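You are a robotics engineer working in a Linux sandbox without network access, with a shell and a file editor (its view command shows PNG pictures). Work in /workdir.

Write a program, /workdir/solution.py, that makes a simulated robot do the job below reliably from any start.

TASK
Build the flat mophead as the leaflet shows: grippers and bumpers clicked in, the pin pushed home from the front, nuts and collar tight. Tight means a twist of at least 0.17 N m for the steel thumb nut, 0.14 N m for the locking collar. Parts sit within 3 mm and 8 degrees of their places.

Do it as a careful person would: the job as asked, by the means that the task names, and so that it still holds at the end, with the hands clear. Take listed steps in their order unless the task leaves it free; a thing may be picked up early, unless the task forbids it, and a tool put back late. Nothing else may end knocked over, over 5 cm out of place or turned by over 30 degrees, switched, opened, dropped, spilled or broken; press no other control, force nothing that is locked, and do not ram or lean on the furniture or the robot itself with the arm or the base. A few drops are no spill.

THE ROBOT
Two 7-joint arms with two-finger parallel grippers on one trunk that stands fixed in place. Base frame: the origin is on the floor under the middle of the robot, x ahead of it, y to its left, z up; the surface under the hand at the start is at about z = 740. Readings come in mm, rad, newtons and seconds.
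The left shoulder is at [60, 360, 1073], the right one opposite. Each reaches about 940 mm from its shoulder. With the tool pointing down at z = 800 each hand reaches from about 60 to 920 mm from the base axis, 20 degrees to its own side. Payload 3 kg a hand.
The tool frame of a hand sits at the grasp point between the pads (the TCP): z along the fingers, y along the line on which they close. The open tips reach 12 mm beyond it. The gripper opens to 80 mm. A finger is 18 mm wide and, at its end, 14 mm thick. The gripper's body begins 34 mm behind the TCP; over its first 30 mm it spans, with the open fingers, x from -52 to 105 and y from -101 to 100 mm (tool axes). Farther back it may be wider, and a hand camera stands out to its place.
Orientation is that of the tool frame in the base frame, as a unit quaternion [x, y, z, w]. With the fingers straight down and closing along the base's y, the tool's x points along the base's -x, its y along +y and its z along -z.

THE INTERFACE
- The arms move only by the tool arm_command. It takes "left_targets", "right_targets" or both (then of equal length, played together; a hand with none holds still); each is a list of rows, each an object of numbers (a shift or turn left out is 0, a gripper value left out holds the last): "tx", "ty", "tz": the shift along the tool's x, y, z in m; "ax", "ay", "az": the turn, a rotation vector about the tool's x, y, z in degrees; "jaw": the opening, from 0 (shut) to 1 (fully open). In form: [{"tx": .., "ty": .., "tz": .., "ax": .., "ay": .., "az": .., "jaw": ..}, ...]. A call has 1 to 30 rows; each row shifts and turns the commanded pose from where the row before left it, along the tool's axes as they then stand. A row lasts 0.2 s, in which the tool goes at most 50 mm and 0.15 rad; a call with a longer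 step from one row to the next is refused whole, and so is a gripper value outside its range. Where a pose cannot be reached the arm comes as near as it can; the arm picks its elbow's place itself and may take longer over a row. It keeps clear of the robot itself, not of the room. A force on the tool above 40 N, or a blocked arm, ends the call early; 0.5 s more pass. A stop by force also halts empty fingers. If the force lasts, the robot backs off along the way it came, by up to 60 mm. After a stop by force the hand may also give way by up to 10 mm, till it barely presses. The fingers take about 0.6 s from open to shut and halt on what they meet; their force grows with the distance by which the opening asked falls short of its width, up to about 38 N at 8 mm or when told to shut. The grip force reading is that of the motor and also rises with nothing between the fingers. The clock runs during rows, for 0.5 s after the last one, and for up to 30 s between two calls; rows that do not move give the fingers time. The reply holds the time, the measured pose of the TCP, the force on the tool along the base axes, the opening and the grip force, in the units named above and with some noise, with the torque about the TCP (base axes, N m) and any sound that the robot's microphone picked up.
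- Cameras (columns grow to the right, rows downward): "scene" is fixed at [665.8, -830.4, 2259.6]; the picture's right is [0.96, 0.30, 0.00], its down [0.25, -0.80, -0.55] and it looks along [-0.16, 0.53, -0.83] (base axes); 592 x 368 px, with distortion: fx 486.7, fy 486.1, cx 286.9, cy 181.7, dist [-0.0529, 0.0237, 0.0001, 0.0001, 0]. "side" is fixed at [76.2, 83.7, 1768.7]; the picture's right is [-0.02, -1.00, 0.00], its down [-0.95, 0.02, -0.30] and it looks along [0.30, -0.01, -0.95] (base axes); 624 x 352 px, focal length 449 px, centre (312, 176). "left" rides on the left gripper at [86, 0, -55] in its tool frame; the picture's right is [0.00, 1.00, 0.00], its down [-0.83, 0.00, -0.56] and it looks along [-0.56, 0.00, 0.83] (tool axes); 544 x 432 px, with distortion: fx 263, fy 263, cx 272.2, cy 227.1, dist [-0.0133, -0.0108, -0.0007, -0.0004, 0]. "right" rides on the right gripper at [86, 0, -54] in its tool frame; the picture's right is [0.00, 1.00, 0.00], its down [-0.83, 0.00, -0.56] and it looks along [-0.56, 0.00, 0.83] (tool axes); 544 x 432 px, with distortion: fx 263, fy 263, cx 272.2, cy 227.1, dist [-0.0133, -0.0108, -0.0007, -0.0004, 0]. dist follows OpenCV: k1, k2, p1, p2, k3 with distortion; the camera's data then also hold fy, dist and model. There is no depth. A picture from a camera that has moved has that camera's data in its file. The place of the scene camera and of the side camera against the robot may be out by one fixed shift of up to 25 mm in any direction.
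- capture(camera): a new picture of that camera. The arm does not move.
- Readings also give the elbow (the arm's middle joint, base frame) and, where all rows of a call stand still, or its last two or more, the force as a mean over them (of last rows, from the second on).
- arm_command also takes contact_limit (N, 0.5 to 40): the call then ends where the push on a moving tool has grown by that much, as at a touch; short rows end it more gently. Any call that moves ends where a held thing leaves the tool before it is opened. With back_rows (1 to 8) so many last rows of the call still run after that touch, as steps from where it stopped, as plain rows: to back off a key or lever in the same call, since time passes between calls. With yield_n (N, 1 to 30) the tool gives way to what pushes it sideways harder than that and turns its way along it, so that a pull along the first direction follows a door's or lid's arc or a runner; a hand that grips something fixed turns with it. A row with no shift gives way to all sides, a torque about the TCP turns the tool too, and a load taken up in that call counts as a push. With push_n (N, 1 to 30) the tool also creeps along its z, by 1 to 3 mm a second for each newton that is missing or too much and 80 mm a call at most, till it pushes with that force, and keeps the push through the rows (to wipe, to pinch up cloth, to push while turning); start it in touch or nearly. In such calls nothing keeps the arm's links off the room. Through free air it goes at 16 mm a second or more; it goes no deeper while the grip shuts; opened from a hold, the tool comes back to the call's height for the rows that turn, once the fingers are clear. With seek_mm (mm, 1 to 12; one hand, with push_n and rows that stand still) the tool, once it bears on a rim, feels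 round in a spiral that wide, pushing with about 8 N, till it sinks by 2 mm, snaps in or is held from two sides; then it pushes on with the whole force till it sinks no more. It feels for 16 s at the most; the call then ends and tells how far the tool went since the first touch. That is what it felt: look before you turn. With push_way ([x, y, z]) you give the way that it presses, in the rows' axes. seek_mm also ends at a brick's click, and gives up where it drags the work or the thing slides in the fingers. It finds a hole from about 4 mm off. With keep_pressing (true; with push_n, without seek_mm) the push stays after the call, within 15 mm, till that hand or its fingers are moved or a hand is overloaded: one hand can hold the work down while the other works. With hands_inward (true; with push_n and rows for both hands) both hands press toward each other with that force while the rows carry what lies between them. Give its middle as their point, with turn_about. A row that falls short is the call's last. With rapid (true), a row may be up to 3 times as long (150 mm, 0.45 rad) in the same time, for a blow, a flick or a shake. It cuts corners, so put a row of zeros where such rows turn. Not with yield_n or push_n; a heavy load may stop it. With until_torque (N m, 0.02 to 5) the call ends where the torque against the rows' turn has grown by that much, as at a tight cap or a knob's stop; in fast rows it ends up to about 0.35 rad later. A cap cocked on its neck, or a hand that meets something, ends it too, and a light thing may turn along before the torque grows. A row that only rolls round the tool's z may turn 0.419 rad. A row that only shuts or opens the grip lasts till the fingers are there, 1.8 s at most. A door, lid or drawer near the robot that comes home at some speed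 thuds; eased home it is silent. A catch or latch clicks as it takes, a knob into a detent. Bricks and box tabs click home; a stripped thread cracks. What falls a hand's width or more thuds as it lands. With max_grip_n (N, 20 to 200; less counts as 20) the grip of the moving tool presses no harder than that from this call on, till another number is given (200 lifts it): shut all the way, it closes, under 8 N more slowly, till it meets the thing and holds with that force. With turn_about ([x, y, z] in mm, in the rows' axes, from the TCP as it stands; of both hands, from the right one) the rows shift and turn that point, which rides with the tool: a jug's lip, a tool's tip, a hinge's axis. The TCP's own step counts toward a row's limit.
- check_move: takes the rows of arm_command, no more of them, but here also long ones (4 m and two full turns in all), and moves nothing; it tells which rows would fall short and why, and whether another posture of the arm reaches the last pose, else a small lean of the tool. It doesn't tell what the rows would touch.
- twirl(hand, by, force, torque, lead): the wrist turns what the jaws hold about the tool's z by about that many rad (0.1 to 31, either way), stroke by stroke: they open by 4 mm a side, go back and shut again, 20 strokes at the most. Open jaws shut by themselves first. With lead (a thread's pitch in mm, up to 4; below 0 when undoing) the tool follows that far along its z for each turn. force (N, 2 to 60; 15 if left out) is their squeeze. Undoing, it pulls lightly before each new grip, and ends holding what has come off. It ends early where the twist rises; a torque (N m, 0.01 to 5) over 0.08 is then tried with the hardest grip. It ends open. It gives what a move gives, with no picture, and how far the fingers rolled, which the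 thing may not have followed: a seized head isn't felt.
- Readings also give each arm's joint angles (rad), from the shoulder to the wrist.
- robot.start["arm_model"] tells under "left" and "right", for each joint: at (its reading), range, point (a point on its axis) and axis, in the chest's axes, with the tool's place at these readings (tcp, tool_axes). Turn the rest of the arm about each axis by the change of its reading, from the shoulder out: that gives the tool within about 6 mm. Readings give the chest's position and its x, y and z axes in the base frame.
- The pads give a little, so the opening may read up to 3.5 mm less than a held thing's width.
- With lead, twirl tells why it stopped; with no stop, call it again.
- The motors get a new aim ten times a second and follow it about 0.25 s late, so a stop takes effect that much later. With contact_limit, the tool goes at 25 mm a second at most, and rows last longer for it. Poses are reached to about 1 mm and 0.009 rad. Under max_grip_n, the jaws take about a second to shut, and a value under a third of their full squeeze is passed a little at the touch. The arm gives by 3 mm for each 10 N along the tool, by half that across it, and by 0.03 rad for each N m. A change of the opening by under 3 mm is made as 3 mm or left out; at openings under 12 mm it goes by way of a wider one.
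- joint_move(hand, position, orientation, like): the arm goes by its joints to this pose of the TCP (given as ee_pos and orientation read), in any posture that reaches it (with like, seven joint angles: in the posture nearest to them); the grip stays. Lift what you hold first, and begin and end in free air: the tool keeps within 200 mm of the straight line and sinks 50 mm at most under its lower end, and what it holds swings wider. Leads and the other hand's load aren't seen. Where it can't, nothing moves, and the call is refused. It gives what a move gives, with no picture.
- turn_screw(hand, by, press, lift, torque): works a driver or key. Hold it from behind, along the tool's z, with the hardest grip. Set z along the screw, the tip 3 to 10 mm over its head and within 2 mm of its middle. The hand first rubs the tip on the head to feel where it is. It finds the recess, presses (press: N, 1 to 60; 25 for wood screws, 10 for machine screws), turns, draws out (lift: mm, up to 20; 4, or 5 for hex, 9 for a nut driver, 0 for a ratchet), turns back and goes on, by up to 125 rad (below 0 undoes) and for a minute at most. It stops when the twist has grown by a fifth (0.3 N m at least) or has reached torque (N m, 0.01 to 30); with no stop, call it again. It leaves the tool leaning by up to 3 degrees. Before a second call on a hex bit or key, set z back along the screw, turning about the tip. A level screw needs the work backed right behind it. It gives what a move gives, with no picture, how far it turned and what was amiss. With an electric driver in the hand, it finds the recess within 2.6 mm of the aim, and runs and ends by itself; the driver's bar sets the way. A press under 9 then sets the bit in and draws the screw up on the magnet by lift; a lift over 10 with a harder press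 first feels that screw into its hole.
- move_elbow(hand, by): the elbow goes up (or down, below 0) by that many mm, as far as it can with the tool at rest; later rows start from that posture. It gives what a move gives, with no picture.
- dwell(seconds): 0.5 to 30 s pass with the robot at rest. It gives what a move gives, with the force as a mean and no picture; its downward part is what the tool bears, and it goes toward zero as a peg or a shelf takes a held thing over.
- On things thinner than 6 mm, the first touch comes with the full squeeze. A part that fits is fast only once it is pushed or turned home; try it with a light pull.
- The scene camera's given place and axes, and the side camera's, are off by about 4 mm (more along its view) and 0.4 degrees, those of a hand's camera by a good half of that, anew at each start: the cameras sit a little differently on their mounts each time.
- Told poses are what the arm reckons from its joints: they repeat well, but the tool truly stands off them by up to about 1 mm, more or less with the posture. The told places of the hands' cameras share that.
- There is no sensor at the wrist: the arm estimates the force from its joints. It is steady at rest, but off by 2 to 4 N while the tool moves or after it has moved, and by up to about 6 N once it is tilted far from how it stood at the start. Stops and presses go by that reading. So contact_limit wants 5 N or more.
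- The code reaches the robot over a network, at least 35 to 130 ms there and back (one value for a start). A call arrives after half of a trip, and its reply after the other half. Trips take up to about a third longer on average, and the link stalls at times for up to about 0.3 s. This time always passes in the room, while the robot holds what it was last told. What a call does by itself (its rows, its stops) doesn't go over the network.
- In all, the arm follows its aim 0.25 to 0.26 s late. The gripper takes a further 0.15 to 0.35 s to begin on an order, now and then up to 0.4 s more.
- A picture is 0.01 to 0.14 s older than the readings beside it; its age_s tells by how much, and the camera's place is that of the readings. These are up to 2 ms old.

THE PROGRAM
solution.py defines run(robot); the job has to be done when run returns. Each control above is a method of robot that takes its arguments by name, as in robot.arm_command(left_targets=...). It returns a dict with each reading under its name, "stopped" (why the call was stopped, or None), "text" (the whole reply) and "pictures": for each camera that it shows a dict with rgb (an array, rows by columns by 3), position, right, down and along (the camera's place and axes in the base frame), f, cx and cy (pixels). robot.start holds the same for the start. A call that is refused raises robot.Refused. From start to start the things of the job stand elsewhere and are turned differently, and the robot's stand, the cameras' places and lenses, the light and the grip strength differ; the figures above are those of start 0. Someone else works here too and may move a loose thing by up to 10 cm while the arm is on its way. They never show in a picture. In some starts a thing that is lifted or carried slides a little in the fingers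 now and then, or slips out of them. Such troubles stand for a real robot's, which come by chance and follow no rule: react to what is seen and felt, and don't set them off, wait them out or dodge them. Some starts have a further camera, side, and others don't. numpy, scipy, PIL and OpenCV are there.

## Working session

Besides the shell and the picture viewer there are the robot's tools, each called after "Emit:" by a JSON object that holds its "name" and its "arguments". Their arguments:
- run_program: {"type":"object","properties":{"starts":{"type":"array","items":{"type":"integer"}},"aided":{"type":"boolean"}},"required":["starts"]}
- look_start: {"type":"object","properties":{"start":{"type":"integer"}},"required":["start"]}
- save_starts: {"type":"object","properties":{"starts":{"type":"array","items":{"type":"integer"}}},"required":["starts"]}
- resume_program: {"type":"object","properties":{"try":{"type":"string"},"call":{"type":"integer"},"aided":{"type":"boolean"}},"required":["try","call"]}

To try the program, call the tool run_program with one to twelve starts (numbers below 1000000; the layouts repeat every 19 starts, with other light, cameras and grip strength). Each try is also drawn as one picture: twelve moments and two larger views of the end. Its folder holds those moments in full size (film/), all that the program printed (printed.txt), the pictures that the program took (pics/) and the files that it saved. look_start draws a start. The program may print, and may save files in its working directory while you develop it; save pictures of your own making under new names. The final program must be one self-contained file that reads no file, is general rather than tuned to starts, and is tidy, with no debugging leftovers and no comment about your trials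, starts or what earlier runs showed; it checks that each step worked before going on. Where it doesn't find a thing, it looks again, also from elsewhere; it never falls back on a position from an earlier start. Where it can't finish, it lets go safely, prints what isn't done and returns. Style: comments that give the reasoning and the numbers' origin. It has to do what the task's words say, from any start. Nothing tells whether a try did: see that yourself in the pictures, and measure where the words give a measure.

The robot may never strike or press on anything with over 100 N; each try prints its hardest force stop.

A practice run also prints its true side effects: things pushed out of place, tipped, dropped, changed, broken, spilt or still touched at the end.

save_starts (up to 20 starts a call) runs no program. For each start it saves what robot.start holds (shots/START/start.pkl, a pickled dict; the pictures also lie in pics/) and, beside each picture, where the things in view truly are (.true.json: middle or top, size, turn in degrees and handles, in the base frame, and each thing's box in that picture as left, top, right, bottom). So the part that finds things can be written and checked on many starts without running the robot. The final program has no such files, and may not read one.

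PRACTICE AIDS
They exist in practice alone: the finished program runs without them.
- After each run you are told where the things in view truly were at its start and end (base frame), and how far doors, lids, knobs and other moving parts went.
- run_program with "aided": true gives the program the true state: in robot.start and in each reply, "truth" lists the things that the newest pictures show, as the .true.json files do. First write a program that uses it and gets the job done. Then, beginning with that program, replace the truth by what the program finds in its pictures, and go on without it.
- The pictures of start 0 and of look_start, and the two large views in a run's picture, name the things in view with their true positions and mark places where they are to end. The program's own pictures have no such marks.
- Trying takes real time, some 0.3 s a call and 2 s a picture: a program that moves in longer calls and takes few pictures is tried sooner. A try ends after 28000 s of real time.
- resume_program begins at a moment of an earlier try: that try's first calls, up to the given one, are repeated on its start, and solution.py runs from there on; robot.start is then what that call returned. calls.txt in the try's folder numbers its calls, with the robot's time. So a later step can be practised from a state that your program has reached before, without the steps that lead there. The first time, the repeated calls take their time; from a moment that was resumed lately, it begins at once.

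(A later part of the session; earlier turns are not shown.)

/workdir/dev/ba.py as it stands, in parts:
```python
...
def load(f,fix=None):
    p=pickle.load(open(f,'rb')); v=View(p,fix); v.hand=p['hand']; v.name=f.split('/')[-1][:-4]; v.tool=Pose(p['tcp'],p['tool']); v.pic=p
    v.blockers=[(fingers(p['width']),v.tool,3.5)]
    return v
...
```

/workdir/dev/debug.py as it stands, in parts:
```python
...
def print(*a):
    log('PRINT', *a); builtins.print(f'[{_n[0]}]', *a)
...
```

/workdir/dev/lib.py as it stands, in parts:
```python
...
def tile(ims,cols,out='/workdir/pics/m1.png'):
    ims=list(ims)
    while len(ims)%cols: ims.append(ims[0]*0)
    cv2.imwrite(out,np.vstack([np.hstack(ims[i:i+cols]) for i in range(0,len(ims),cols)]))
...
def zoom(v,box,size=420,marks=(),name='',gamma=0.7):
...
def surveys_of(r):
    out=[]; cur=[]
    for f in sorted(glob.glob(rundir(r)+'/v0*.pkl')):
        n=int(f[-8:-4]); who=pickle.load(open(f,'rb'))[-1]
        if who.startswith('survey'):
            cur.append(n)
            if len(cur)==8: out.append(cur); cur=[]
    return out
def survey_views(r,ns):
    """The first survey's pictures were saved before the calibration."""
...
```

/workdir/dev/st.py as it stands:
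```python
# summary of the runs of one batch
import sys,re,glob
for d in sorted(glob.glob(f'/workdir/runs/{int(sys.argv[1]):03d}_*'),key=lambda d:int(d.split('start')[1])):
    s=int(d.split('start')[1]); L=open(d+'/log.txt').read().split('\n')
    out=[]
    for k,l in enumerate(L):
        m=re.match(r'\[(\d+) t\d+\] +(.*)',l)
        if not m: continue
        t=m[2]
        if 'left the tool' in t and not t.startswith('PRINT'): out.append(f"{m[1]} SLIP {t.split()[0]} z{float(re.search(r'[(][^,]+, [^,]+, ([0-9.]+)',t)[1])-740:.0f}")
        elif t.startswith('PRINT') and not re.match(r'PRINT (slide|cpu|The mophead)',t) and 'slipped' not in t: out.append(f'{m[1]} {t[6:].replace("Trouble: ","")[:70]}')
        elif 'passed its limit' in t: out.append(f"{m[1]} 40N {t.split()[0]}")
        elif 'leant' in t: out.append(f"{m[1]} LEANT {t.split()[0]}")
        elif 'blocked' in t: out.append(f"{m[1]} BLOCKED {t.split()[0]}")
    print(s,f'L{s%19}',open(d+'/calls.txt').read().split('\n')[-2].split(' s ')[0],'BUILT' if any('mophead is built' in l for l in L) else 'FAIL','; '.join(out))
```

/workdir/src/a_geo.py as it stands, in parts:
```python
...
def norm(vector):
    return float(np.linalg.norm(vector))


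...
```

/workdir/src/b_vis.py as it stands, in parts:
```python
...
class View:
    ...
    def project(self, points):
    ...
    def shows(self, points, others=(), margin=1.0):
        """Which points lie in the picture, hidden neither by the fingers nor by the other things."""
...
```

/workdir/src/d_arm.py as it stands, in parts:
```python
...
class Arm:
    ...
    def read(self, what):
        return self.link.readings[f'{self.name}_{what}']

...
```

Emit:
{"name": "run_program", "arguments": {"starts": [151,152,153,154,155,156,157,158,159,160,161,162]}}

```text
start 151: the program ran to its end; ended at 1174 s after 545 calls; force stops 0; side effects: none; picture: runs/043_start151/film.png
truly, at the start (base frame, mm): bare mop frame middle [658.0, 20.0, 766.0], turned -90.0 degrees; saddle clamp middle [670.0, 409.0, 748.0], turned 143.0 degrees; saddle clamp middle [803.0, -17.0, 748.0], turned 153.0 degrees; swivel fork middle [765.0, 134.0, 762.0], turned -47.0 degrees; pole socket middle [685.0, -362.0, 788.0], turned -117.0 degrees; pivot pin middle [559.0, -81.0, 747.0], turned 51.0 degrees; cloth gripper middle [524.0, 339.0, 747.0], turned -173.0 degrees; cloth gripper middle [544.0, 225.0, 747.0], turned 59.0 degrees; cloth gripper middle [699.0, 270.0, 747.0], turned 108.0 degrees; cloth gripper middle [769.0, 230.0, 747.0], turned 67.0 degrees; end bumper middle [741.0, 328.0, 748.0], turned -95.0 degrees; steel thumb nut middle [604.0, -218.0, 747.0], turned 57.0 degrees; end bumper middle [750.0, -215.0, 748.0], turned -96.0 degrees; steel thumb nut middle [548.0, -317.0, 747.0], turned 62.0 degrees; locking collar middle [804.0, -84.0, 751.0], turned -108.0 degrees; socket stand middle [670.0, -280.0, 751.0], turned -90.0 degrees
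truly, at the end (base frame, mm): bare mop frame middle [662.0, 16.0, 766.0], turned -89.0 degrees; saddle clamp middle [661.0, 68.0, 766.0], turned 90.0 degrees; saddle clamp middle [662.0, -34.0, 766.0], turned -90.0 degrees; swivel fork middle [662.0, 17.0, 772.0], turned -89.0 degrees; pole socket middle [662.0, 17.0, 816.0], turned -90.0 degrees; pivot pin middle [655.0, 17.0, 784.0], turned -90.0 degrees; cloth gripper middle [637.0, 140.0, 758.0], turned -171.0 degrees; cloth gripper middle [685.0, 141.0, 758.0], turned 74.0 degrees; cloth gripper middle [687.0, -107.0, 758.0], turned 121.0 degrees; cloth gripper middle [639.0, -108.0, 758.0], turned 81.0 degrees; end bumper middle [660.0, 192.0, 758.0], turned -89.0 degrees; steel thumb nut middle [661.0, 80.0, 781.0], turned 40.0 degrees; end bumper middle [663.0, -160.0, 758.0], turned -89.0 degrees; steel thumb nut middle [662.0, -48.0, 781.0], turned 91.0 degrees; locking collar middle [662.0, 17.0, 857.0], turned -48.0 degrees; socket stand middle [670.0, -280.0, 751.0], turned -90.0 degrees
[192] Trouble in fitting the fork: the fork is not where it was.
[545] The mophead is built.
[545] cpu 51 pics 109

start 152: the program ran to its end; ended at 1135 s after 530 calls; force stops 2, the hardest at 40 N; side effects: none; picture: runs/043_start152/film.png
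truly, at the start (base frame, mm): bare mop frame middle [453.0, 61.0, 766.0], turned -91.0 degrees; saddle clamp middle [315.0, 389.0, 748.0], turned 39.0 degrees; saddle clamp middle [305.0, 249.0, 748.0], turned 17.0 degrees; swivel fork middle [318.0, 138.0, 762.0], turned -41.0 degrees; pole socket middle [361.0, -133.0, 788.0], turned 131.0 degrees; pivot pin middle [331.0, -73.0, 747.0], turned 109.0 degrees; cloth gripper middle [394.0, 444.0, 747.0], turned 74.0 degrees; cloth gripper middle [376.0, 315.0, 747.0], turned 101.0 degrees; cloth gripper middle [312.0, 329.0, 747.0], turned -178.0 degrees; cloth gripper middle [458.0, 347.0, 747.0], turned 117.0 degrees; end bumper middle [553.0, 332.0, 748.0], turned 123.0 degrees; steel thumb nut middle [402.0, -190.0, 747.0], turned 62.0 degrees; end bumper middle [586.0, -251.0, 748.0], turned -95.0 degrees; steel thumb nut middle [468.0, -308.0, 747.0], turned -82.0 degrees; locking collar middle [545.0, -37.0, 751.0], turned 72.0 degrees; leaflet middle [743.0, 25.0, 873.0], turned -90.0 degrees
truly, at the end (base frame, mm): bare mop frame middle [455.0, 53.0, 766.0], turned -89.0 degrees; saddle clamp middle [454.0, 104.0, 766.0], turned 91.0 degrees; saddle clamp middle [455.0, 2.0, 766.0], turned -89.0 degrees; swivel fork middle [455.0, 52.0, 772.0], turned -89.0 degrees; pole socket middle [455.0, 52.0, 816.0], turned 91.0 degrees; pivot pin middle [448.0, 52.0, 784.0], turned -90.0 degrees; cloth gripper middle [429.0, 176.0, 758.0], turned 50.0 degrees; cloth gripper middle [433.0, -72.0, 758.0], turned 28.0 degrees; cloth gripper middle [481.0, -71.0, 758.0], turned -162.0 degrees; cloth gripper middle [477.0, 177.0, 758.0], turned 118.0 degrees; end bumper middle [452.0, 229.0, 758.0], turned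 91.0 degrees; steel thumb nut middle [454.0, 117.0, 781.0], turned -30.0 degrees; end bumper middle [458.0, -123.0, 758.0], turned 91.0 degrees; steel thumb nut middle [456.0, -11.0, 781.0], turned -54.0 degrees; locking collar middle [455.0, 52.0, 857.0], turned 149.0 degrees; socket stand middle [470.0, -230.0, 751.0], turned -90.0 degrees
[55] slide gripper [ 0.06 -0.    2.65] [0.04 1.07 0.  ]
[153] slide bumper [ 0.37 -0.04  4.1 ] [ 0.06 -0.31  0.15]
[530] The mophead is built.
[530] cpu 44 pics 100

start 153: the program ran to its end; ended at 1278 s after 543 calls; force stops 0; side effects: none; picture: runs/043_start153/film.png
truly, at the start (base frame, mm): bare mop frame middle [564.0, -13.0, 766.0], turned -80.0 degrees; saddle clamp middle [403.0, 116.0, 748.0], turned -91.0 degrees; saddle clamp middle [683.0, -328.0, 748.0], turned -177.0 degrees; swivel fork middle [685.0, 156.0, 762.0], turned -111.0 degrees; pole socket middle [686.0, -14.0, 788.0], turned 33.0 degrees; pivot pin middle [412.0, 16.0, 751.0], turned -63.0 degrees; cloth gripper middle [495.0, 369.0, 747.0], turned 111.0 degrees; cloth gripper middle [485.0, 285.0, 747.0], turned 95.0 degrees; cloth gripper middle [424.0, 294.0, 747.0], turned 120.0 degrees; cloth gripper middle [591.0, 229.0, 747.0], turned 71.0 degrees; end bumper middle [666.0, 285.0, 748.0], turned 172.0 degrees; steel thumb nut middle [462.0, -249.0, 747.0], turned 126.0 degrees; end bumper middle [753.0, -246.0, 748.0], turned -2.0 degrees; steel thumb nut middle [394.0, -254.0, 747.0], turned -25.0 degrees; locking collar middle [680.0, -82.0, 751.0], turned 96.0 degrees; socket stand middle [570.0, -280.0, 751.0], turned -90.0 degrees
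truly, at the end (base frame, mm): bare mop frame middle [567.0, -20.0, 766.0], turned -79.0 degrees; saddle clamp middle [576.0, -70.0, 766.0], turned -80.0 degrees; saddle clamp middle [557.0, 32.0, 766.0], turned 100.0 degrees; swivel fork middle [568.0, -19.0, 772.0], turned -79.0 degrees; pole socket middle [567.0, -19.0, 816.0], turned -81.0 degrees; pivot pin middle [560.0, -21.0, 784.0], turned -80.0 degrees; cloth gripper middle [521.0, 98.0, 758.0], turned 121.0 degrees; cloth gripper middle [613.0, -137.0, 758.0], turned 30.0 degrees; cloth gripper middle [566.0, -146.0, 758.0], turned 55.0 degrees; cloth gripper middle [568.0, 107.0, 758.0], turned 95.0 degrees; end bumper middle [535.0, 154.0, 758.0], turned -80.0 degrees; steel thumb nut middle [579.0, -82.0, 781.0], turned 120.0 degrees; end bumper middle [599.0, -193.0, 758.0], turned -79.0 degrees; steel thumb nut middle [555.0, 43.0, 781.0], turned -1.0 degrees; locking collar middle [567.0, -19.0, 857.0], turned 149.0 degrees; socket stand middle [570.0, -280.0, 751.0], turned -90.0 degrees
[457] slide pin [ 0.02 -0.2   0.03] [ 1.26 -0.11 -0.8 ]
[543] The mophead is built.
[543] cpu 40 pics 100

start 154: the program ran to its end; ended at 1128 s after 535 calls; force stops 1, the hardest at 40 N; side effects: none; picture: runs/043_start154/film.png
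truly, at the start (base frame, mm): bare mop frame middle [550.0, 40.0, 766.0], turned -95.0 degrees; saddle clamp middle [657.0, 34.0, 748.0], turned 179.0 degrees; saddle clamp middle [439.0, 187.0, 748.0], turned -173.0 degrees; swivel fork middle [732.0, 433.0, 762.0], turned 161.0 degrees; pole socket middle [504.0, -379.0, 788.0], turned 18.0 degrees; pivot pin middle [429.0, -13.0, 748.0], turned 40.0 degrees; cloth gripper middle [602.0, 413.0, 747.0], turned 100.0 degrees; cloth gripper middle [468.0, 366.0, 747.0], turned 102.0 degrees; cloth gripper middle [449.0, 312.0, 747.0], turned 65.0 degrees; cloth gripper middle [532.0, 368.0, 747.0], turned 83.0 degrees; end bumper middle [680.0, 299.0, 748.0], turned 93.0 degrees; steel thumb nut middle [478.0, -198.0, 747.0], turned 55.0 degrees; end bumper middle [679.0, -251.0, 748.0], turned -113.0 degrees; steel thumb nut middle [417.0, -291.0, 747.0], turned 124.0 degrees; locking collar middle [655.0, -75.0, 751.0], turned 88.0 degrees; pin rest middle [426.0, 5.0, 747.0], turned -98.0 degrees
truly, at the end (base frame, mm): bare mop frame middle [548.0, 28.0, 766.0], turned -96.0 degrees; saddle clamp middle [553.0, 79.0, 766.0], turned 83.0 degrees; saddle clamp middle [543.0, -23.0, 766.0], turned -96.0 degrees; swivel fork middle [548.0, 28.0, 772.0], turned 84.0 degrees; pole socket middle [548.0, 28.0, 816.0], turned 84.0 degrees; pivot pin middle [541.0, 28.0, 784.0], turned -95.0 degrees; cloth gripper middle [584.0, 149.0, 758.0], turned 97.0 degrees; cloth gripper middle [511.0, -93.0, 758.0], turned 112.0 degrees; cloth gripper middle [559.0, -97.0, 758.0], turned 58.0 degrees; cloth gripper middle [536.0, 154.0, 758.0], turned 98.0 degrees; end bumper middle [565.0, 204.0, 758.0], turned 84.0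 degrees; steel thumb nut middle [541.0, -35.0, 781.0], turned 62.0 degrees; end bumper middle [530.0, -147.0, 758.0], turned -96.0 degrees; steel thumb nut middle [554.0, 92.0, 781.0], turned 114.0 degrees; locking collar middle [548.0, 28.0, 857.0], turned 83.0 degrees; socket stand middle [570.0, -230.0, 751.0], turned -90.0 degrees
[24] Trouble in fitting cloth gripper 1: the cloth gripper is not where it was.
[535] The mophead is built.
[535] cpu 51 pics 109

start 155: the program ran to its end; ended at 1127 s after 517 calls; force stops 0; side effects: none; picture: runs/043_start155/film.png
truly, at the start (base frame, mm): bare mop frame middle [519.0, 4.0, 766.0], turned -94.0 degrees; saddle clamp middle [660.0, 43.0, 748.0], turned 8.0 degrees; saddle clamp middle [426.0, -296.0, 748.0], turned 72.0 degrees; swivel fork middle [633.0, 207.0, 762.0], turned 26.0 degrees; pole socket middle [389.0, -149.0, 788.0], turned 42.0 degrees; pivot pin middle [403.0, 126.0, 751.0], turned -66.0 degrees; cloth gripper middle [403.0, 226.0, 747.0], turned 74.0 degrees; cloth gripper middle [397.0, 314.0, 747.0], turned 78.0 degrees; cloth gripper middle [592.0, 325.0, 747.0], turned 121.0 degrees; cloth gripper middle [469.0, 248.0, 747.0], turned 87.0 degrees; end bumper middle [644.0, 267.0, 748.0], turned -92.0 degrees; steel thumb nut middle [427.0, -215.0, 747.0], turned 110.0 degrees; end bumper middle [645.0, -206.0, 748.0], turned -45.0 degrees; steel thumb nut middle [535.0, -360.0, 747.0], turned -32.0 degrees; locking collar middle [675.0, -44.0, 751.0], turned 82.0 degrees; leaflet middle [817.0, 16.0, 873.0], turned -89.0 degrees
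truly, at the end (base frame, mm): bare mop frame middle [519.0, 1.0, 766.0], turned -94.0 degrees; saddle clamp middle [516.0, -51.0, 766.0], turned -94.0 degrees; saddle clamp middle [522.0, 53.0, 766.0], turned 86.0 degrees; swivel fork middle [519.0, 2.0, 772.0], turned -94.0 degrees; pole socket middle [519.0, 1.0, 816.0], turned 86.0 degrees; pivot pin middle [512.0, 2.0, 784.0], turned -93.0 degrees; cloth gripper middle [487.0, -121.0, 758.0], turned -5.0 degrees; cloth gripper middle [535.0, -124.0, 758.0], turned 96.0 degrees; cloth gripper middle [504.0, 127.0, 758.0], turned 118.0 degrees; cloth gripper middle [552.0, 123.0, 758.0], turned 98.0 degrees; end bumper middle [531.0, 177.0, 758.0], turned -94.0 degrees; steel thumb nut middle [524.0, 65.0, 781.0], turned 87.0 degrees; end bumper middle [507.0, -174.0, 758.0], turned 86.0 degrees; steel thumb nut middle [515.0, -62.0, 781.0], turned -9.0 degrees; locking collar middle [519.0, 1.0, 857.0], turned 18.0 degrees; socket stand middle [520.0, -280.0, 751.0], turned -90.0 degrees
[145] Trouble in fitting bumper 2: a fork is no longer where it was.
[517] The mophead is built.
[517] cpu 54 pics 107

start 156: the program ran to its end; ended at 1246 s after 615 calls; force stops 0; side effects: none; picture: runs/043_start156/film.png
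truly, at the start (base frame, mm): bare mop frame middle [610.0, 23.0, 766.0], turned -89.0 degrees; saddle clamp middle [456.0, 106.0, 748.0], turned 41.0 degrees; saddle clamp middle [482.0, -134.0, 748.0], turned 78.0 degrees; swivel fork middle [746.0, 56.0, 762.0], turned -29.0 degrees; pole socket middle [583.0, -206.0, 788.0], turned 163.0 degrees; pivot pin middle [478.0, -54.0, 747.0], turned 78.0 degrees; cloth gripper middle [509.0, 205.0, 747.0], turned -133.0 degrees; cloth gripper middle [545.0, 271.0, 747.0], turned 99.0 degrees; cloth gripper middle [627.0, 359.0, 747.0], turned -82.0 degrees; cloth gripper middle [605.0, 276.0, 747.0], turned 89.0 degrees; end bumper middle [712.0, 330.0, 748.0], turned -57.0 degrees; steel thumb nut middle [491.0, -210.0, 747.0], turned 117.0 degrees; end bumper middle [726.0, -226.0, 748.0], turned -69.0 degrees; steel thumb nut middle [443.0, -264.0, 747.0], turned -156.0 degrees; locking collar middle [750.0, -105.0, 751.0], turned -65.0 degrees; socket stand middle [620.0, -280.0, 751.0], turned -90.0 degrees
truly, at the end (base frame, mm): bare mop frame middle [606.0, 20.0, 766.0], turned -91.0 degrees; saddle clamp middle [605.0, -32.0, 766.0], turned -92.0 degrees; saddle clamp middle [607.0, 71.0, 766.0], turned 89.0 degrees; swivel fork middle [607.0, 20.0, 772.0], turned -91.0 degrees; pole socket middle [607.0, 20.0, 816.0], turned -91.0 degrees; pivot pin middle [599.0, 20.0, 784.0], turned -92.0 degrees; cloth gripper middle [585.0, 144.0, 758.0], turned -120.0 degrees; cloth gripper middle [628.0, -105.0, 758.0], turned 35.0 degrees; cloth gripper middle [633.0, 143.0, 758.0], turned -83.0 degrees; cloth gripper middle [580.0, -104.0, 758.0], turned 86.0 degrees; end bumper middle [610.0, 196.0, 758.0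], turned -91.0 degrees; steel thumb nut middle [605.0, -44.0, 781.0], turned 107.0 degrees; end bumper middle [603.0, -156.0, 758.0], turned -91.0 degrees; steel thumb nut middle [607.0, 84.0, 781.0], turned -145.0 degrees; locking collar middle [607.0, 20.0, 857.0], turned -22.0 degrees; socket stand middle [620.0, -280.0, 751.0], turned -90.0 degrees
[74] Trouble in fitting cloth gripper 3: the cloth gripper is not where it was.
[205] Trouble in fitting bumper 2: the right hand was held up: out of reach.
[615] The mophead is built.
[615] cpu 66 pics 125

start 157: the program ran to its end; ended at 1101 s after 526 calls; force stops 0; side effects: none; picture: runs/043_start157/film.png
truly, at the start (base frame, mm): bare mop frame middle [613.0, 61.0, 766.0], turned -92.0 degrees; saddle clamp middle [468.0, 412.0, 748.0], turned 139.0 degrees; saddle clamp middle [481.0, -280.0, 748.0], turned -17.0 degrees; swivel fork middle [732.0, 227.0, 762.0], turned -8.0 degrees; pole socket middle [733.0, -129.0, 788.0], turned -104.0 degrees; pivot pin middle [511.0, 119.0, 751.0], turned -91.0 degrees; cloth gripper middle [461.0, 290.0, 747.0], turned -166.0 degrees; cloth gripper middle [447.0, 228.0, 747.0], turned 109.0 degrees; cloth gripper middle [675.0, 404.0, 747.0], turned -99.0 degrees; cloth gripper middle [516.0, 206.0, 747.0], turned 125.0 degrees; end bumper middle [708.0, 312.0, 748.0], turned -79.0 degrees; steel thumb nut middle [545.0, -191.0, 747.0], turned -27.0 degrees; end bumper middle [732.0, -234.0, 748.0], turned -62.0 degrees; steel thumb nut middle [487.0, -160.0, 747.0], turned 120.0 degrees; locking collar middle [729.0, 28.0, 751.0], turned 80.0 degrees; pin rest middle [511.0, 119.0, 747.0], turned -91.0 degrees
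truly, at the end (base frame, mm): bare mop frame middle [615.0, 61.0, 766.0], turned -91.0 degrees; saddle clamp middle [616.0, 113.0, 766.0], turned 89.0 degrees; saddle clamp middle [614.0, 10.0, 766.0], turned -91.0 degrees; swivel fork middle [615.0, 61.0, 772.0], turned -91.0 degrees; pole socket middle [615.0, 61.0, 816.0], turned -91.0 degrees; pivot pin middle [608.0, 61.0, 784.0], turned -91.0 degrees; cloth gripper middle [637.0, -64.0, 758.0], turned -153.0 degrees; cloth gripper middle [589.0, -63.0, 758.0], turned 123.0 degrees; cloth gripper middle [641.0, 184.0, 758.0], turned -101.0 degrees; cloth gripper middle [593.0, 185.0, 758.0], turned 140.0 degrees; end bumper middle [618.0, 237.0, 758.0], turned -91.0 degrees; steel thumb nut middle [616.0, 125.0, 781.0], turned -2.0 degrees; end bumper middle [612.0, -115.0, 758.0], turned -91.0 degrees; steel thumb nut middle [614.0, -3.0, 781.0], turned 132.0 degrees; locking collar middle [615.0, 61.0, 857.0], turned -26.0 degrees; socket stand middle [620.0, -230.0, 751.0], turned -90.0 degrees
[202] slide clamp [ 0.05 -0.07 -0.45] [ 0.15 -1.65  0.14]
[367] Trouble in fitting the socket: the socket slides down in the fingers.
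[526] The mophead is built.
[526] cpu 50 pics 109

start 158: the program ran to its end; ended at 1157 s after 525 calls; force stops 0; side effects: none; picture: runs/043_start158/film.png
truly, at the start (base frame, mm): bare mop frame middle [665.0, 126.0, 766.0], turned -81.0 degrees; saddle clamp middle [804.0, 206.0, 748.0], turned 10.0 degrees; saddle clamp middle [576.0, -192.0, 748.0], turned 36.0 degrees; swivel fork middle [531.0, 262.0, 762.0], turned 126.0 degrees; pole socket middle [693.0, -330.0, 788.0], turned -44.0 degrees; pivot pin middle [505.0, 60.0, 747.0], turned -117.0 degrees; cloth gripper middle [544.0, 473.0, 747.0], turned 74.0 degrees; cloth gripper middle [497.0, 387.0, 747.0], turned 54.0 degrees; cloth gripper middle [605.0, 435.0, 747.0], turned 110.0 degrees; cloth gripper middle [651.0, 370.0, 747.0], turned 105.0 degrees; end bumper middle [753.0, 404.0, 748.0], turned -100.0 degrees; steel thumb nut middle [527.0, -74.0, 747.0], turned 88.0 degrees; end bumper middle [784.0, -163.0, 748.0], turned 148.0 degrees; steel thumb nut middle [646.0, -260.0, 747.0], turned -142.0 degrees; locking collar middle [808.0, 90.0, 751.0], turned 113.0 degrees; socket stand middle [670.0, -180.0, 751.0], turned -90.0 degrees
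truly, at the end (base frame, mm): bare mop frame middle [664.0, 126.0, 766.0], turned -81.0 degrees; saddle clamp middle [672.0, 74.0, 766.0], turned -81.0 degrees; saddle clamp middle [656.0, 176.0, 766.0], turned 99.0 degrees; swivel fork middle [664.0, 126.0, 772.0], turned 99.0 degrees; pole socket middle [664.0, 126.0, 816.0], turned -81.0 degrees; pivot pin middle [657.0, 125.0, 784.0], turned -82.0 degrees; cloth gripper middle [622.0, 245.0, 758.0], turned 67.0 degrees; cloth gripper middle [707.0, 7.0, 758.0], turned 64.0 degrees; cloth gripper middle [659.0, -1.0, 758.0], turned 104.0 degrees; cloth gripper middle [669.0, 252.0, 758.0], turned 112.0 degrees; end bumper middle [638.0, 300.0, 758.0], turned -81.0 degrees; steel thumb nut middle [674.0, 62.0, 781.0], turned 94.0 degrees; end bumper middle [691.0, -48.0, 758.0], turned 99.0 degrees; steel thumb nut middle [654.0, 189.0, 781.0], turned -77.0 degrees; locking collar middle [664.0, 126.0, 857.0], turned 62.0 degrees; pin rest middle [542.0, 110.0, 747.0], turned -90.0 degrees
[122] Trouble in fitting bumper 1: the bumper is not where it was.
[525] The mophead is built.
[525] cpu 52 pics 108

start 159: the program ran to its end; ended at 1217 s after 579 calls; force stops 0; side effects: none; picture: runs/043_start159/film.png
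truly, at the start (base frame, mm): bare mop frame middle [645.0, 38.0, 766.0], turned -88.0 degrees; saddle clamp middle [740.0, 368.0, 748.0], turned -129.0 degrees; saddle clamp middle [785.0, -38.0, 748.0], turned 58.0 degrees; swivel fork middle [751.0, 112.0, 762.0], turned -93.0 degrees; pole socket middle [524.0, -431.0, 788.0], turned -64.0 degrees; pivot pin middle [533.0, -103.0, 747.0], turned -117.0 degrees; cloth gripper middle [548.0, 338.0, 747.0], turned 65.0 degrees; cloth gripper middle [496.0, 179.0, 747.0], turned 54.0 degrees; cloth gripper middle [505.0, 249.0, 747.0], turned 8.0 degrees; cloth gripper middle [675.0, 315.0, 747.0], turned 107.0 degrees; end bumper middle [765.0, 205.0, 748.0], turned -109.0 degrees; steel thumb nut middle [579.0, -200.0, 747.0], turned -43.0 degrees; end bumper middle [827.0, -245.0, 748.0], turned 31.0 degrees; steel thumb nut middle [645.0, -215.0, 747.0], turned 129.0 degrees; locking collar middle [736.0, -190.0, 751.0], turned -78.0 degrees; pin rest middle [542.0, 10.0, 747.0], turned -90.0 degrees
truly, at the end (base frame, mm): bare mop frame middle [653.0, 34.0, 766.0], turned -87.0 degrees; saddle clamp middle [655.0, -18.0, 766.0], turned -87.0 degrees; saddle clamp middle [651.0, 86.0, 766.0], turned 93.0 degrees; swivel fork middle [653.0, 33.0, 772.0], turned -87.0 degrees; pole socket middle [653.0, 34.0, 816.0], turned -88.0 degrees; pivot pin middle [646.0, 33.0, 784.0], turned -87.0 degrees; cloth gripper middle [623.0, 156.0, 758.0], turned 84.0 degrees; cloth gripper middle [634.0, -91.0, 758.0], turned 85.0 degrees; cloth gripper middle [671.0, 158.0, 758.0], turned 17.0 degrees; cloth gripper middle [682.0, -89.0, 758.0], turned 107.0 degrees; end bumper middle [645.0, 209.0, 758.0], turned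 -87.0 degrees; steel thumb nut middle [656.0, -30.0, 781.0], turned -29.0 degrees; end bumper middle [661.0, -142.0, 758.0], turned -87.0 degrees; steel thumb nut middle [650.0, 97.0, 781.0], turned 114.0 degrees; locking collar middle [653.0, 34.0, 857.0], turned -77.0 degrees; socket stand middle [670.0, -280.0, 751.0], turned -90.0 degrees
[48] Trouble in fitting cloth gripper 2: the cloth gripper is not where it was.
[300] slide nut [ 0.11 -0.05  0.06] [-0.06 -5.33  0.01]
[345] Trouble in fitting thumb nut 2: the part was not found, or no hand can get at it.
[495] slide pin [-0.16 -0.27  0.13] [ 1.23 -0.09 -0.67]
[579] The mophead is built.
[579] cpu 67 pics 121

start 160: the program ran to its end; ended at 369 s after 273 calls; force stops 0; side effects: none; picture: runs/043_start160/film.png
truly, at the start (base frame, mm): bare mop frame middle [615.0, 55.0, 766.0], turned -85.0 degrees; saddle clamp middle [488.0, 155.0, 748.0], turned -80.0 degrees; saddle clamp middle [755.0, 114.0, 748.0], turned -167.0 degrees; swivel fork middle [766.0, 222.0, 762.0], turned 116.0 degrees; pole socket middle [599.0, -389.0, 788.0], turned -129.0 degrees; pivot pin middle [499.0, 1.0, 747.0], turned 129.0 degrees; cloth gripper middle [535.0, 380.0, 747.0], turned 81.0 degrees; cloth gripper middle [474.0, 353.0, 747.0], turned 80.0 degrees; cloth gripper middle [739.0, 407.0, 747.0], turned -18.0 degrees; cloth gripper middle [568.0, 284.0, 747.0], turned 64.0 degrees; end bumper middle [759.0, 351.0, 748.0], turned -79.0 degrees; steel thumb nut middle [462.0, -205.0, 747.0], turned 55.0 degrees; end bumper middle [711.0, -253.0, 748.0], turned -104.0 degrees; steel thumb nut middle [542.0, -242.0, 747.0], turned -119.0 degrees; locking collar middle [747.0,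 5.0, 751.0], turned 76.0 degrees; socket stand middle [620.0, -230.0, 751.0], turned -90.0 degrees
truly, at the end (base frame, mm): bare mop frame middle [616.0, 58.0, 766.0], turned -85.0 degrees; saddle clamp middle [488.0, 155.0, 748.0], turned -80.0 degrees; saddle clamp middle [755.0, 114.0, 748.0], turned -167.0 degrees; swivel fork middle [644.0, 61.0, 772.0], turned 88.0 degrees; pole socket middle [599.0, -389.0, 788.0], turned -129.0 degrees; pivot pin middle [499.0, 1.0, 747.0], turned 129.0 degrees; cloth gripper middle [651.0, -63.0, 758.0], turned 71.0 degrees; cloth gripper middle [603.0, -67.0, 758.0], turned 85.0 degrees; cloth gripper middle [629.0, 184.0, 758.0], turned -12.0 degrees; cloth gripper middle [581.0, 180.0, 758.0], turned 83.0 degrees; end bumper middle [600.0, 234.0, 758.0], turned -85.0 degrees; steel thumb nut middle [462.0, -205.0, 747.0], turned 55.0 degrees; end bumper middle [632.0, -117.0, 758.0], turned -85.0 degrees; steel thumb nut middle [542.0, -242.0, 747.0], turned -119.0 degrees; locking collar middle [747.0, 5.0, 751.0], turned 76.0 degrees; socket stand middle [620.0, -230.0, 751.0], turned -90.0 degrees
[181] Trouble in fitting the fork: the fork has slipped from the fingers.
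[205] Trouble in fitting the fork: the part was not found, or no hand can get at it.
[221] Trouble in fitting the fork: the part was not found, or no hand can get at it.
[239] Trouble in fitting the fork: the part was not found, or no hand can get at it.
[255] Trouble in fitting the fork: the part was not found, or no hand can get at it.
[273] Trouble in fitting the fork: the part was not found, or no hand can get at it.
[273] Not done: fitting the fork, fitting clamp 1, fitting clamp 2, fitting thumb nut 1, fitting thumb nut 2, fitting the socket, fitting the pin, fitting the collar.
[273] cpu 70 pics 81

start 161: the program ran to its end; ended at 1267 s after 606 calls; force stops 0; side effects: none; picture: runs/043_start161/film.png
truly, at the start (base frame, mm): bare mop frame middle [552.0, 10.0, 766.0], turned -90.0 degrees; saddle clamp middle [411.0, 160.0, 748.0], turned -124.0 degrees; saddle clamp middle [419.0, -56.0, 748.0], turned 9.0 degrees; swivel fork middle [570.0, 420.0, 762.0], turned -28.0 degrees; pole socket middle [449.0, -136.0, 788.0], turned -21.0 degrees; pivot pin middle [426.0, 38.0, 748.0], turned -23.0 degrees; cloth gripper middle [433.0, 345.0, 747.0], turned 63.0 degrees; cloth gripper middle [446.0, 270.0, 747.0], turned 88.0 degrees; cloth gripper middle [498.0, 347.0, 747.0], turned 92.0 degrees; cloth gripper middle [577.0, 257.0, 747.0], turned -10.0 degrees; end bumper middle [663.0, 204.0, 748.0], turned -126.0 degrees; steel thumb nut middle [500.0, -265.0, 747.0], turned 76.0 degrees; end bumper middle [680.0, -290.0, 748.0], turned -68.0 degrees; steel thumb nut middle [453.0, -310.0, 747.0], turned 114.0 degrees; locking collar middle [669.0, -99.0, 751.0], turned -134.0 degrees; socket stand middle [570.0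, -280.0, 751.0], turned -90.0 degrees
truly, at the end (base frame, mm): bare mop frame middle [542.0, 18.0, 766.0], turned -91.0 degrees; saddle clamp middle [541.0, -33.0, 766.0], turned -91.0 degrees; saddle clamp middle [543.0, 69.0, 766.0], turned 89.0 degrees; swivel fork middle [543.0, 18.0, 772.0], turned -91.0 degrees; pole socket middle [543.0, 18.0, 816.0], turned -91.0 degrees; pivot pin middle [535.0, 18.0, 784.0], turned -90.0 degrees; cloth gripper middle [516.0, -106.0, 758.0], turned -59.0 degrees; cloth gripper middle [564.0, -106.0, 758.0], turned 102.0 degrees; cloth gripper middle [520.0, 142.0, 758.0], turned 60.0 degrees; cloth gripper middle [568.0, 141.0, 758.0], turned 5.0 degrees; end bumper middle [544.0, 194.0, 758.0], turned -91.0 degrees; steel thumb nut middle [541.0, -46.0, 781.0], turned 120.0 degrees; end bumper middle [540.0, -158.0, 758.0], turned 90.0 degrees; steel thumb nut middle [543.0, 82.0, 781.0], turned 144.0 degrees; locking collar middle [543.0, 18.0, 857.0], turned 180.0 degrees; socket stand middle [570.0, -280.0, 751.0], turned -90.0 degrees
[179] Trouble in fitting the fork: the fork is not where it was.
[217] slide fork [-9.94 -0.13 19.77] [ 0.35 18.3   0.12]
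[225] slide fork [-4.58  0.09 -1.08] [-0.18 13.03 -0.28]
[288] slide clamp [-0.5   0.04  3.56] [0.5  2.89 0.05]
[443] Trouble in fitting the socket: the jaws shut on 26.6 mm, not on the socket.
[606] The mophead is built.
[606] cpu 55 pics 124

start 162: the program ran to its end; ended at 440 s after 312 calls; force stops 0; side effects: none; picture: runs/043_start162/film.png
truly, at the start (base frame, mm): bare mop frame middle [585.0, 36.0, 766.0], turned -90.0 degrees; saddle clamp middle [456.0, 208.0, 748.0], turned -14.0 degrees; saddle clamp middle [448.0, -125.0, 748.0], turned -107.0 degrees; swivel fork middle [459.0, 295.0, 762.0], turned -70.0 degrees; pole socket middle [708.0, 46.0, 788.0], turned 76.0 degrees; pivot pin middle [478.0, 1.0, 748.0], turned -167.0 degrees; cloth gripper middle [593.0, 389.0, 747.0], turned 94.0 degrees; cloth gripper middle [528.0, 275.0, 747.0], turned 96.0 degrees; cloth gripper middle [668.0, 213.0, 747.0], turned 73.0 degrees; cloth gripper middle [622.0, 289.0, 747.0], turned 91.0 degrees; end bumper middle [782.0, 257.0, 748.0], turned -68.0 degrees; steel thumb nut middle [456.0, -257.0, 747.0], turned 144.0 degrees; end bumper middle [740.0, -207.0, 748.0], turned -90.0 degrees; steel thumb nut middle [540.0, -242.0, 747.0], turned 33.0 degrees; locking collar middle [696.0, -83.0, 751.0], turned -51.0 degrees; pin rest middle [488.0, 39.0, 747.0], turned -72.0 degrees
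truly, at the end (base frame, mm): bare mop frame middle [587.0, 35.0, 766.0], turned -90.0 degrees; saddle clamp middle [451.0, 206.0, 748.0], turned -18.0 degrees; saddle clamp middle [448.0, -125.0, 748.0], turned -107.0 degrees; swivel fork middle [503.0, 252.0, 754.0], turned -156.0 degrees; pole socket middle [708.0, 46.0, 788.0], turned 76.0 degrees; pivot pin middle [556.0, -385.0, 747.0], turned 92.0 degrees; cloth gripper middle [611.0, 159.0, 758.0], turned 96.0 degrees; cloth gripper middle [563.0, 159.0, 758.0], turned 106.0 degrees; cloth gripper middle [562.0, -89.0, 758.0], turned 42.0 degrees; cloth gripper middle [610.0, -89.0, 758.0], turned 91.0 degrees; end bumper middle [587.0, 211.0, 758.0], turned -90.0 degrees; steel thumb nut middle [456.0, -257.0, 747.0], turned 144.0 degrees; end bumper middle [586.0, -141.0, 758.0], turned -90.0 degrees; steel thumb nut middle [540.0, -242.0, 747.0], turned 33.0 degrees; locking collar middle [696.0, -83.0, 751.0], turned -51.0 degrees; socket stand middle [620.0, -280.0, 751.0], turned -90.0 degrees
[221] Trouble in fitting the fork: the fork has slipped from the fingers.
[244] Trouble in fitting the fork: the part was not found, or no hand can get at it.
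[260] Trouble in fitting the fork: the part was not found, or no hand can get at it.
[278] Trouble in fitting the fork: the part was not found, or no hand can get at it.
[294] Trouble in fitting the fork: the part was not found, or no hand can get at it.
[312] Trouble in fitting the fork: the part was not found, or no hand can get at it.
[312] Not done: fitting the fork, fitting clamp 1, fitting clamp 2, fitting thumb nut 1, fitting thumb nut 2, fitting the socket, fitting the pin, fitting the collar.
[312] cpu 79 pics 86
```

```bash
cd /workdir && python3 dev/st.py 43 | cut -c1-260; python3 dev/lg.py 43/160 168 183 . 230 | grep -v "FIT"; python3 dev/lg.py 43/162 208 223 . 230 | grep -v FIT
```

```text
151 L18 545 1173.7 BUILT 192 Trouble in fitting the fork: the fork is not where it was.
152 L0 530 1135.2 BUILT 74 40N press; 96 40N lower<mount
153 L1 543 1278.2 BUILT 
154 L2 535 1127.7 BUILT 24 Trouble in fitting cloth gripper 1: the cloth gripper is not where it ; 90 40N lower<mount
155 L3 517 1126.8 BUILT 145 Trouble in fitting bumper 2: a fork is no longer where it was.
156 L4 615 1245.8 BUILT 74 Trouble in fitting cloth gripper 3: the cloth gripper is not where it ; 205 Trouble in fitting bumper 2: the right hand was held up: out of reach.
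157 L5 526 1100.8 BUILT 367 Trouble in fitting the socket: the socket slides down in the fingers.
158 L6 525 1157.4 BUILT 122 Trouble in fitting bumper 1: the bumper is not where it was.
159 L7 579 1216.5 BUILT 48 Trouble in fitting cloth gripper 2: the cloth gripper is not where it ; 345 Trouble in fitting thumb nut 2: the part was not found, or no hand can
160 L8 273 368.9 FAIL 181 SLIP try_routes<travel<mount z108; 205 Trouble in fitting the fork: the part was not found, or no hand can ge; 221 Trouble in fitting the fork: the part was not found, or no hand can ge; 239 Trouble in fitting the fork: the part was n
161 L9 606 1267.2 BUILT 179 Trouble in fitting the fork: the fork is not where it was.; 443 Trouble in fitting the socket: the jaws shut on 26.6 mm, not on the so
162 L10 312 440.4 FAIL 221 SLIP try_routes<travel<mount z103; 244 Trouble in fitting the fork: the part was not found, or no hand can ge; 260 Trouble in fitting the fork: the part was not found, or no hand can ge; 278 Trouble in fitting the fork: the part was 
168 mount L 2 (600.8 229.6 816.2 5.6 0.0) F[-1.7 -0.5 -0.2] w37.2
168 STEP fitting the fork
168 PLAN fork (fork (11.3) left grasp (775.5 225.3 779.0 25.5 0.0) w 27.5 seat (0.0 0.0 10.0 -0.0 0.0) tool (627.5 55.4 789.0 5.2 0.0))
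169 try_routes L J (776.1 225.5 893.3 25.4 0.3) F[-1.4 -0.8 -0.2] w37.2
170 try_routes L 1 (775.9 225.5 894.8 25.4 0.4) F[-1.4 -0.5 0.7] w37.2
171 take L 1 (775.5 225.3 894.3 25.4 0.4) F[ 0.1 -0.7 0.6] w40.4
173 take L 3 (775.3 226.4 824.4 25.7 0.4) F[-0.7 -0.7 -0.2] w40.4
175 take L 2 (776.7 226.8 809.3 25.2 0.4) F[-1.2 -1.7 1.4] w40.4
176 take L 8 {cl: 8} (775.4 226.6 779.1 25.5 0.2) F[0.1 0 1.1] w40.4
177 grip L 1 (775.4 226.6 778.9 25.5 0.4) F[-1.1 -0.3 1.2] w27.6
179 grip L 2 (775.4 226.4 805.1 25.5 0.4) F[-0.2 -0.1 -0.3] w27.6
180 try_routes L J (626.8 55.3 847.9 4.8 0.5) F[-0.4 -0.5 1.6] w20.0
181 try_routes L 1 (627.0 55.3 847.7 4.8 0.5) F[-0.8 -0.8 1.8] w0.0 STOP1 the held thing left the tool
181 PRINT Trouble in fitting the fork: the fork has slipped from the fingers.
181 STEP fitting the fork
182 stand_clear L 1 (627.1 55.4 847.7 4.8 0.5) F[-0.9 -0.7 2. ] w6.0
183 stand_clear L 2 (626.4 55.7 897.4 4.8 0.5) F[-0.4 -0.6 -0.6] w6.0
208 mount L 6 (586.9 210.9 811.3 -0.0 0.4) F[-0.5 0.8 -0.6] w37.5
209 mount L 2 (587.7 210.4 814.9 -0.0 0.4) F[-0.2 -0.3 -1.1] w37.5
209 STEP fitting the fork
209 PLAN fork (fork (10.8) left grasp (468.2 297.5 779.0 19.3 0.0) w 27.5 seat (0.0 0.0 10.0 -0.0 0.0) tool (598.1 34.5 789.0 0.0 0.0))
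210 try_routes L J (468.2 298.0 894.0 19.0 0.3) F[ 1.8 0.4 -0.1] w37.5
211 try_routes L 1 (467.9 297.0 894.2 19.3 0.5) F[ 0.5 0.5 -0.7] w37.5
212 take L 1 (468.4 296.9 894.2 19.3 0.5) F[ 0.4 0.4 -0.9] w40.5
214 take L 3 (469.1 297.7 824.1 19.8 0.2) F[ 0.5 -0.7 -0.1] w40.5
216 take L 2 (469.5 298.7 808.3 19.3 0.3) F[-0.4 0.1 0.2] w40.5
217 take L 8 {cl: 8} (469.2 298.5 778.9 19.3 0.2) F[0 0 0.2] w40.5
218 grip L 1 (469.2 298.6 778.9 19.3 0.2) F[0 0.1 0.1] w27.5
220 grip L 2 (468.8 298.6 804.6 19.3 0.2) F[ 0.3 0.7 -2.7] w27.5
221 try_routes L J (553.4 188.8 842.8 10.1 0.8) F[-0.9 -2.2 -0.7] w0.0 stopped (left hand): the held thing left the tool
221 PRINT Trouble in fitting the fork: the fork has slipped from the fingers.
221 STEP fitting the fork
222 stand_clear L 1 (553.4 193.3 842.0 10.6 0.8) F[ 0.5 -0.2 -0.7] w6.0
223 stand_clear L 2 (553.0 193.7 892.0 10.6 0.7) F[ 0.6 0.3 -0.7] w6.0
```

```bash
cd /workdir/dev && cat > z3.py <<'EOF'
exec(open('/workdir/dev/lib.py').read())
ims=[]
for r,spot in (('43/160',(644,61,770)),('43/162',(503,252,754))):
    vs=survey_views(r,surveys_of(r)[1])
    vs=sorted([v for v in vs if v.shows(np.array([spot]))[0]],key=lambda v:norm(v.camera.p-spot))[:3]
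    for v in vs:
        c=v.project(np.array([spot]))[0].astype(int); lo=np.clip(c-65,0,v.size-130)
        ims.append(zoom(v,(*lo,*(lo+130)),400,name=r))
tile(ims,3)
EOF
python3 z3.py
```

```text
(no output)
```

View /workdir/pics/m1.png

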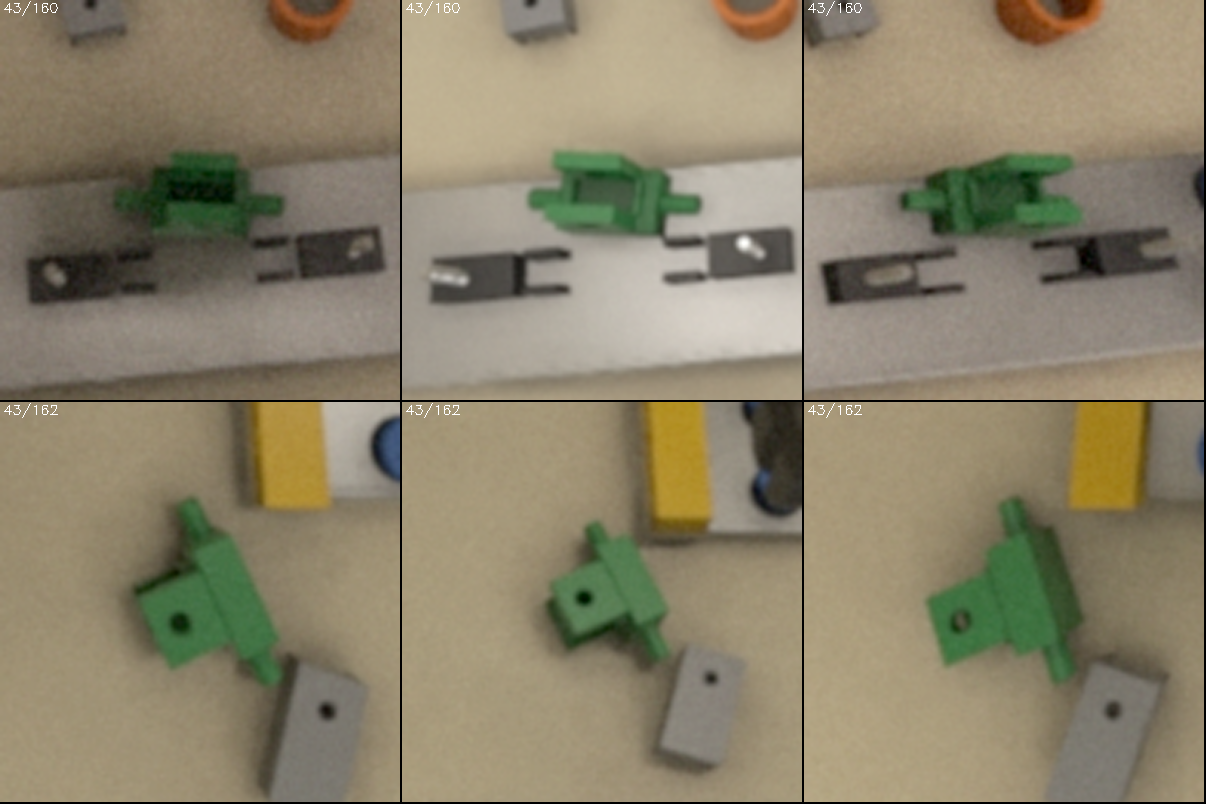

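```bash
cd /workdir && cp -r src keep/src_043 && python3 - <<'EOF'
import pickle
T=pickle.load(open('/workdir/runs/033_start42/truth0344.pkl','rb'))
for t in T:
    if 'nut' in t['name'] or 'fork' in t['name']: print(t)
EOF
python3 dev/lg.py 43/156 196 206 . 250 | grep -v FIT;  python3 dev/lg.py 43/159 345 368 'PLAN|SURVEY' 600; python3 dev/lg.py 43/161 436 444 . 200 | grep -v "FIT refit" ; python3 dev/lg.py 43/161 436 444 "FIT refit socket" 200 | awk '$10>0.6' | tail -5
```

```text
{'name': 'swivel fork', 'centre': [611.0, 23.0, 772.0], 'size': [76.0, 29.0, 45.0], 'yaw': -90.0, 'tilt': 0, 'foot_top_z': [750.0, 795.0]}
{'name': 'steel thumb nut', 'centre': [611.0, -41.0, 781.0], 'size': [25.0, 25.0, 14.0], 'yaw': 146.0, 'tilt': 0, 'foot_top_z': [774.0, 788.0]}
{'name': 'steel thumb nut', 'centre': [317.0, -91.0, 13.0], 'size': [25.0, 25.0, 14.0], 'yaw': -145.0, 'tilt': 90, 'foot_top_z': [-3.0, 28.0]}
197 take R 2 (710.6 -230.6 786.2 20.9 12.0) F[ 0.3 -0.6 2.9] w38.9
198 take R 8 {cl: 8} (709.9 -232.5 757.0 21.0 12.0) F[ 0.5 -1. 2.2] w38.9
199 grip R 1 (709.5 -232.1 756.3 21.0 12.0) F[ 1. -1. 2.7] w27.4
201 grip R 2 (709.6 -232.4 781.9 21.0 11.9) F[ 1.2 -1.4 0.4] w27.4
202 try_routes R 3 (709.1 -232.0 870.5 21.0 12.0) F[ 0.6 -1.3 1.3] w26.6
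203 try_routes R J (630.2 -153.7 909.9 -179.8 12.2) F[-0.4 0 0.7] w26.6
204 try_routes R 3 (636.1 -153.6 826.0 -179.4 11.2) F[ 6.4 0.7 13.1] w26.6
205 try_routes R 1 (636.3 -153.9 825.5 -179.9 10.8) F[16. -0.3 22.4] w26.6
205 PRINT Trouble in fitting bumper 2: the right hand was held up: out of reach.
205 STEP fitting bumper 2
206 stand_clear R 5 {cl: 15} (625.9 -153.4 835.5 -179.9 12.4) F[ 1.3 0.4 -0.4] w26.6
345 PLAN nut None
367 SURVEY frame (649.7 33.5 740.0 -88.4 0.0) leaf (867.5 32.5 740.0 -91.5 0.0) ((452.5) (-495.0) (510.0)) {1: (535.0)} [(socket (525.0 -431.5 740.0 116.8 0.0)) (collar (736.8 -190.4 740.0 0.0 0.0)) (pin (524.5 -100.3 749.7 -29.4 10.6)) (nut (646.6 -215.6 740.0 -0.0 0.0))] clutter [array([851. 360.]) array([ 670 -276.]) array([844. 172.]) array([542. 11.])]
367 PLAN nut (nut (7.1) right grasp (646.6 -215.6 755.5 90.0 0.0) w 23.8 seat (-64.0 0.0 34.5 -0.0 0.0) tool (648.0 97.5 790.0 91.6 0.0))
436 take R 1 (450.3 -137.4 927.1 159.7 0.3) F[ 0.9 0.7 -1. ] w43.6
438 take R 3 (450.7 -136.6 856.7 160.3 0.4) F[ 0.8 0.1 -0.3] w43.6
440 take R 26 (452.3 -137.6 846.4 -70.5 0.6) F[ 2. 0.7 -1.4] w43.6 right hand out of reach approached as far as the arm can: row 20 (row 20: joint 7 at its end (1 is at the shoulder); short by 1.0 mm and 
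441 take R 8 (451.9 -136.8 846.1 -70.4 0.4) F[ 1.2 -0.1 -1.3] w43.6 right hand out of reach approached as far as the arm can: row 1 (row 1: joint 7 at its end (1 is at the shoulder); short by 1.0 mm and 0
442 take R 9 {cl: 8} (452.6 -137.3 845.6 -70.9 0.5) F[ 1.3 -0.2 -1.5] w43.6 right hand out of reach approached as far as the arm can: row 1 (row 1: joint 7 at its end (1 is at the shoulder); short by 4.0 
443 grip R 1 (452.7 -137.3 845.6 -70.9 0.5) F[ 1.4 -0.4 -1.6] w26.6
443 PRINT Trouble in fitting the socket: the jaws shut on 26.6 mm not on the socket.
443 STEP fitting the socket
444 stand_clear R 1 (452.6 -137.3 845.6 -70.9 0.5) F[ 1.3 -0.5 -1.6] w32.8
```

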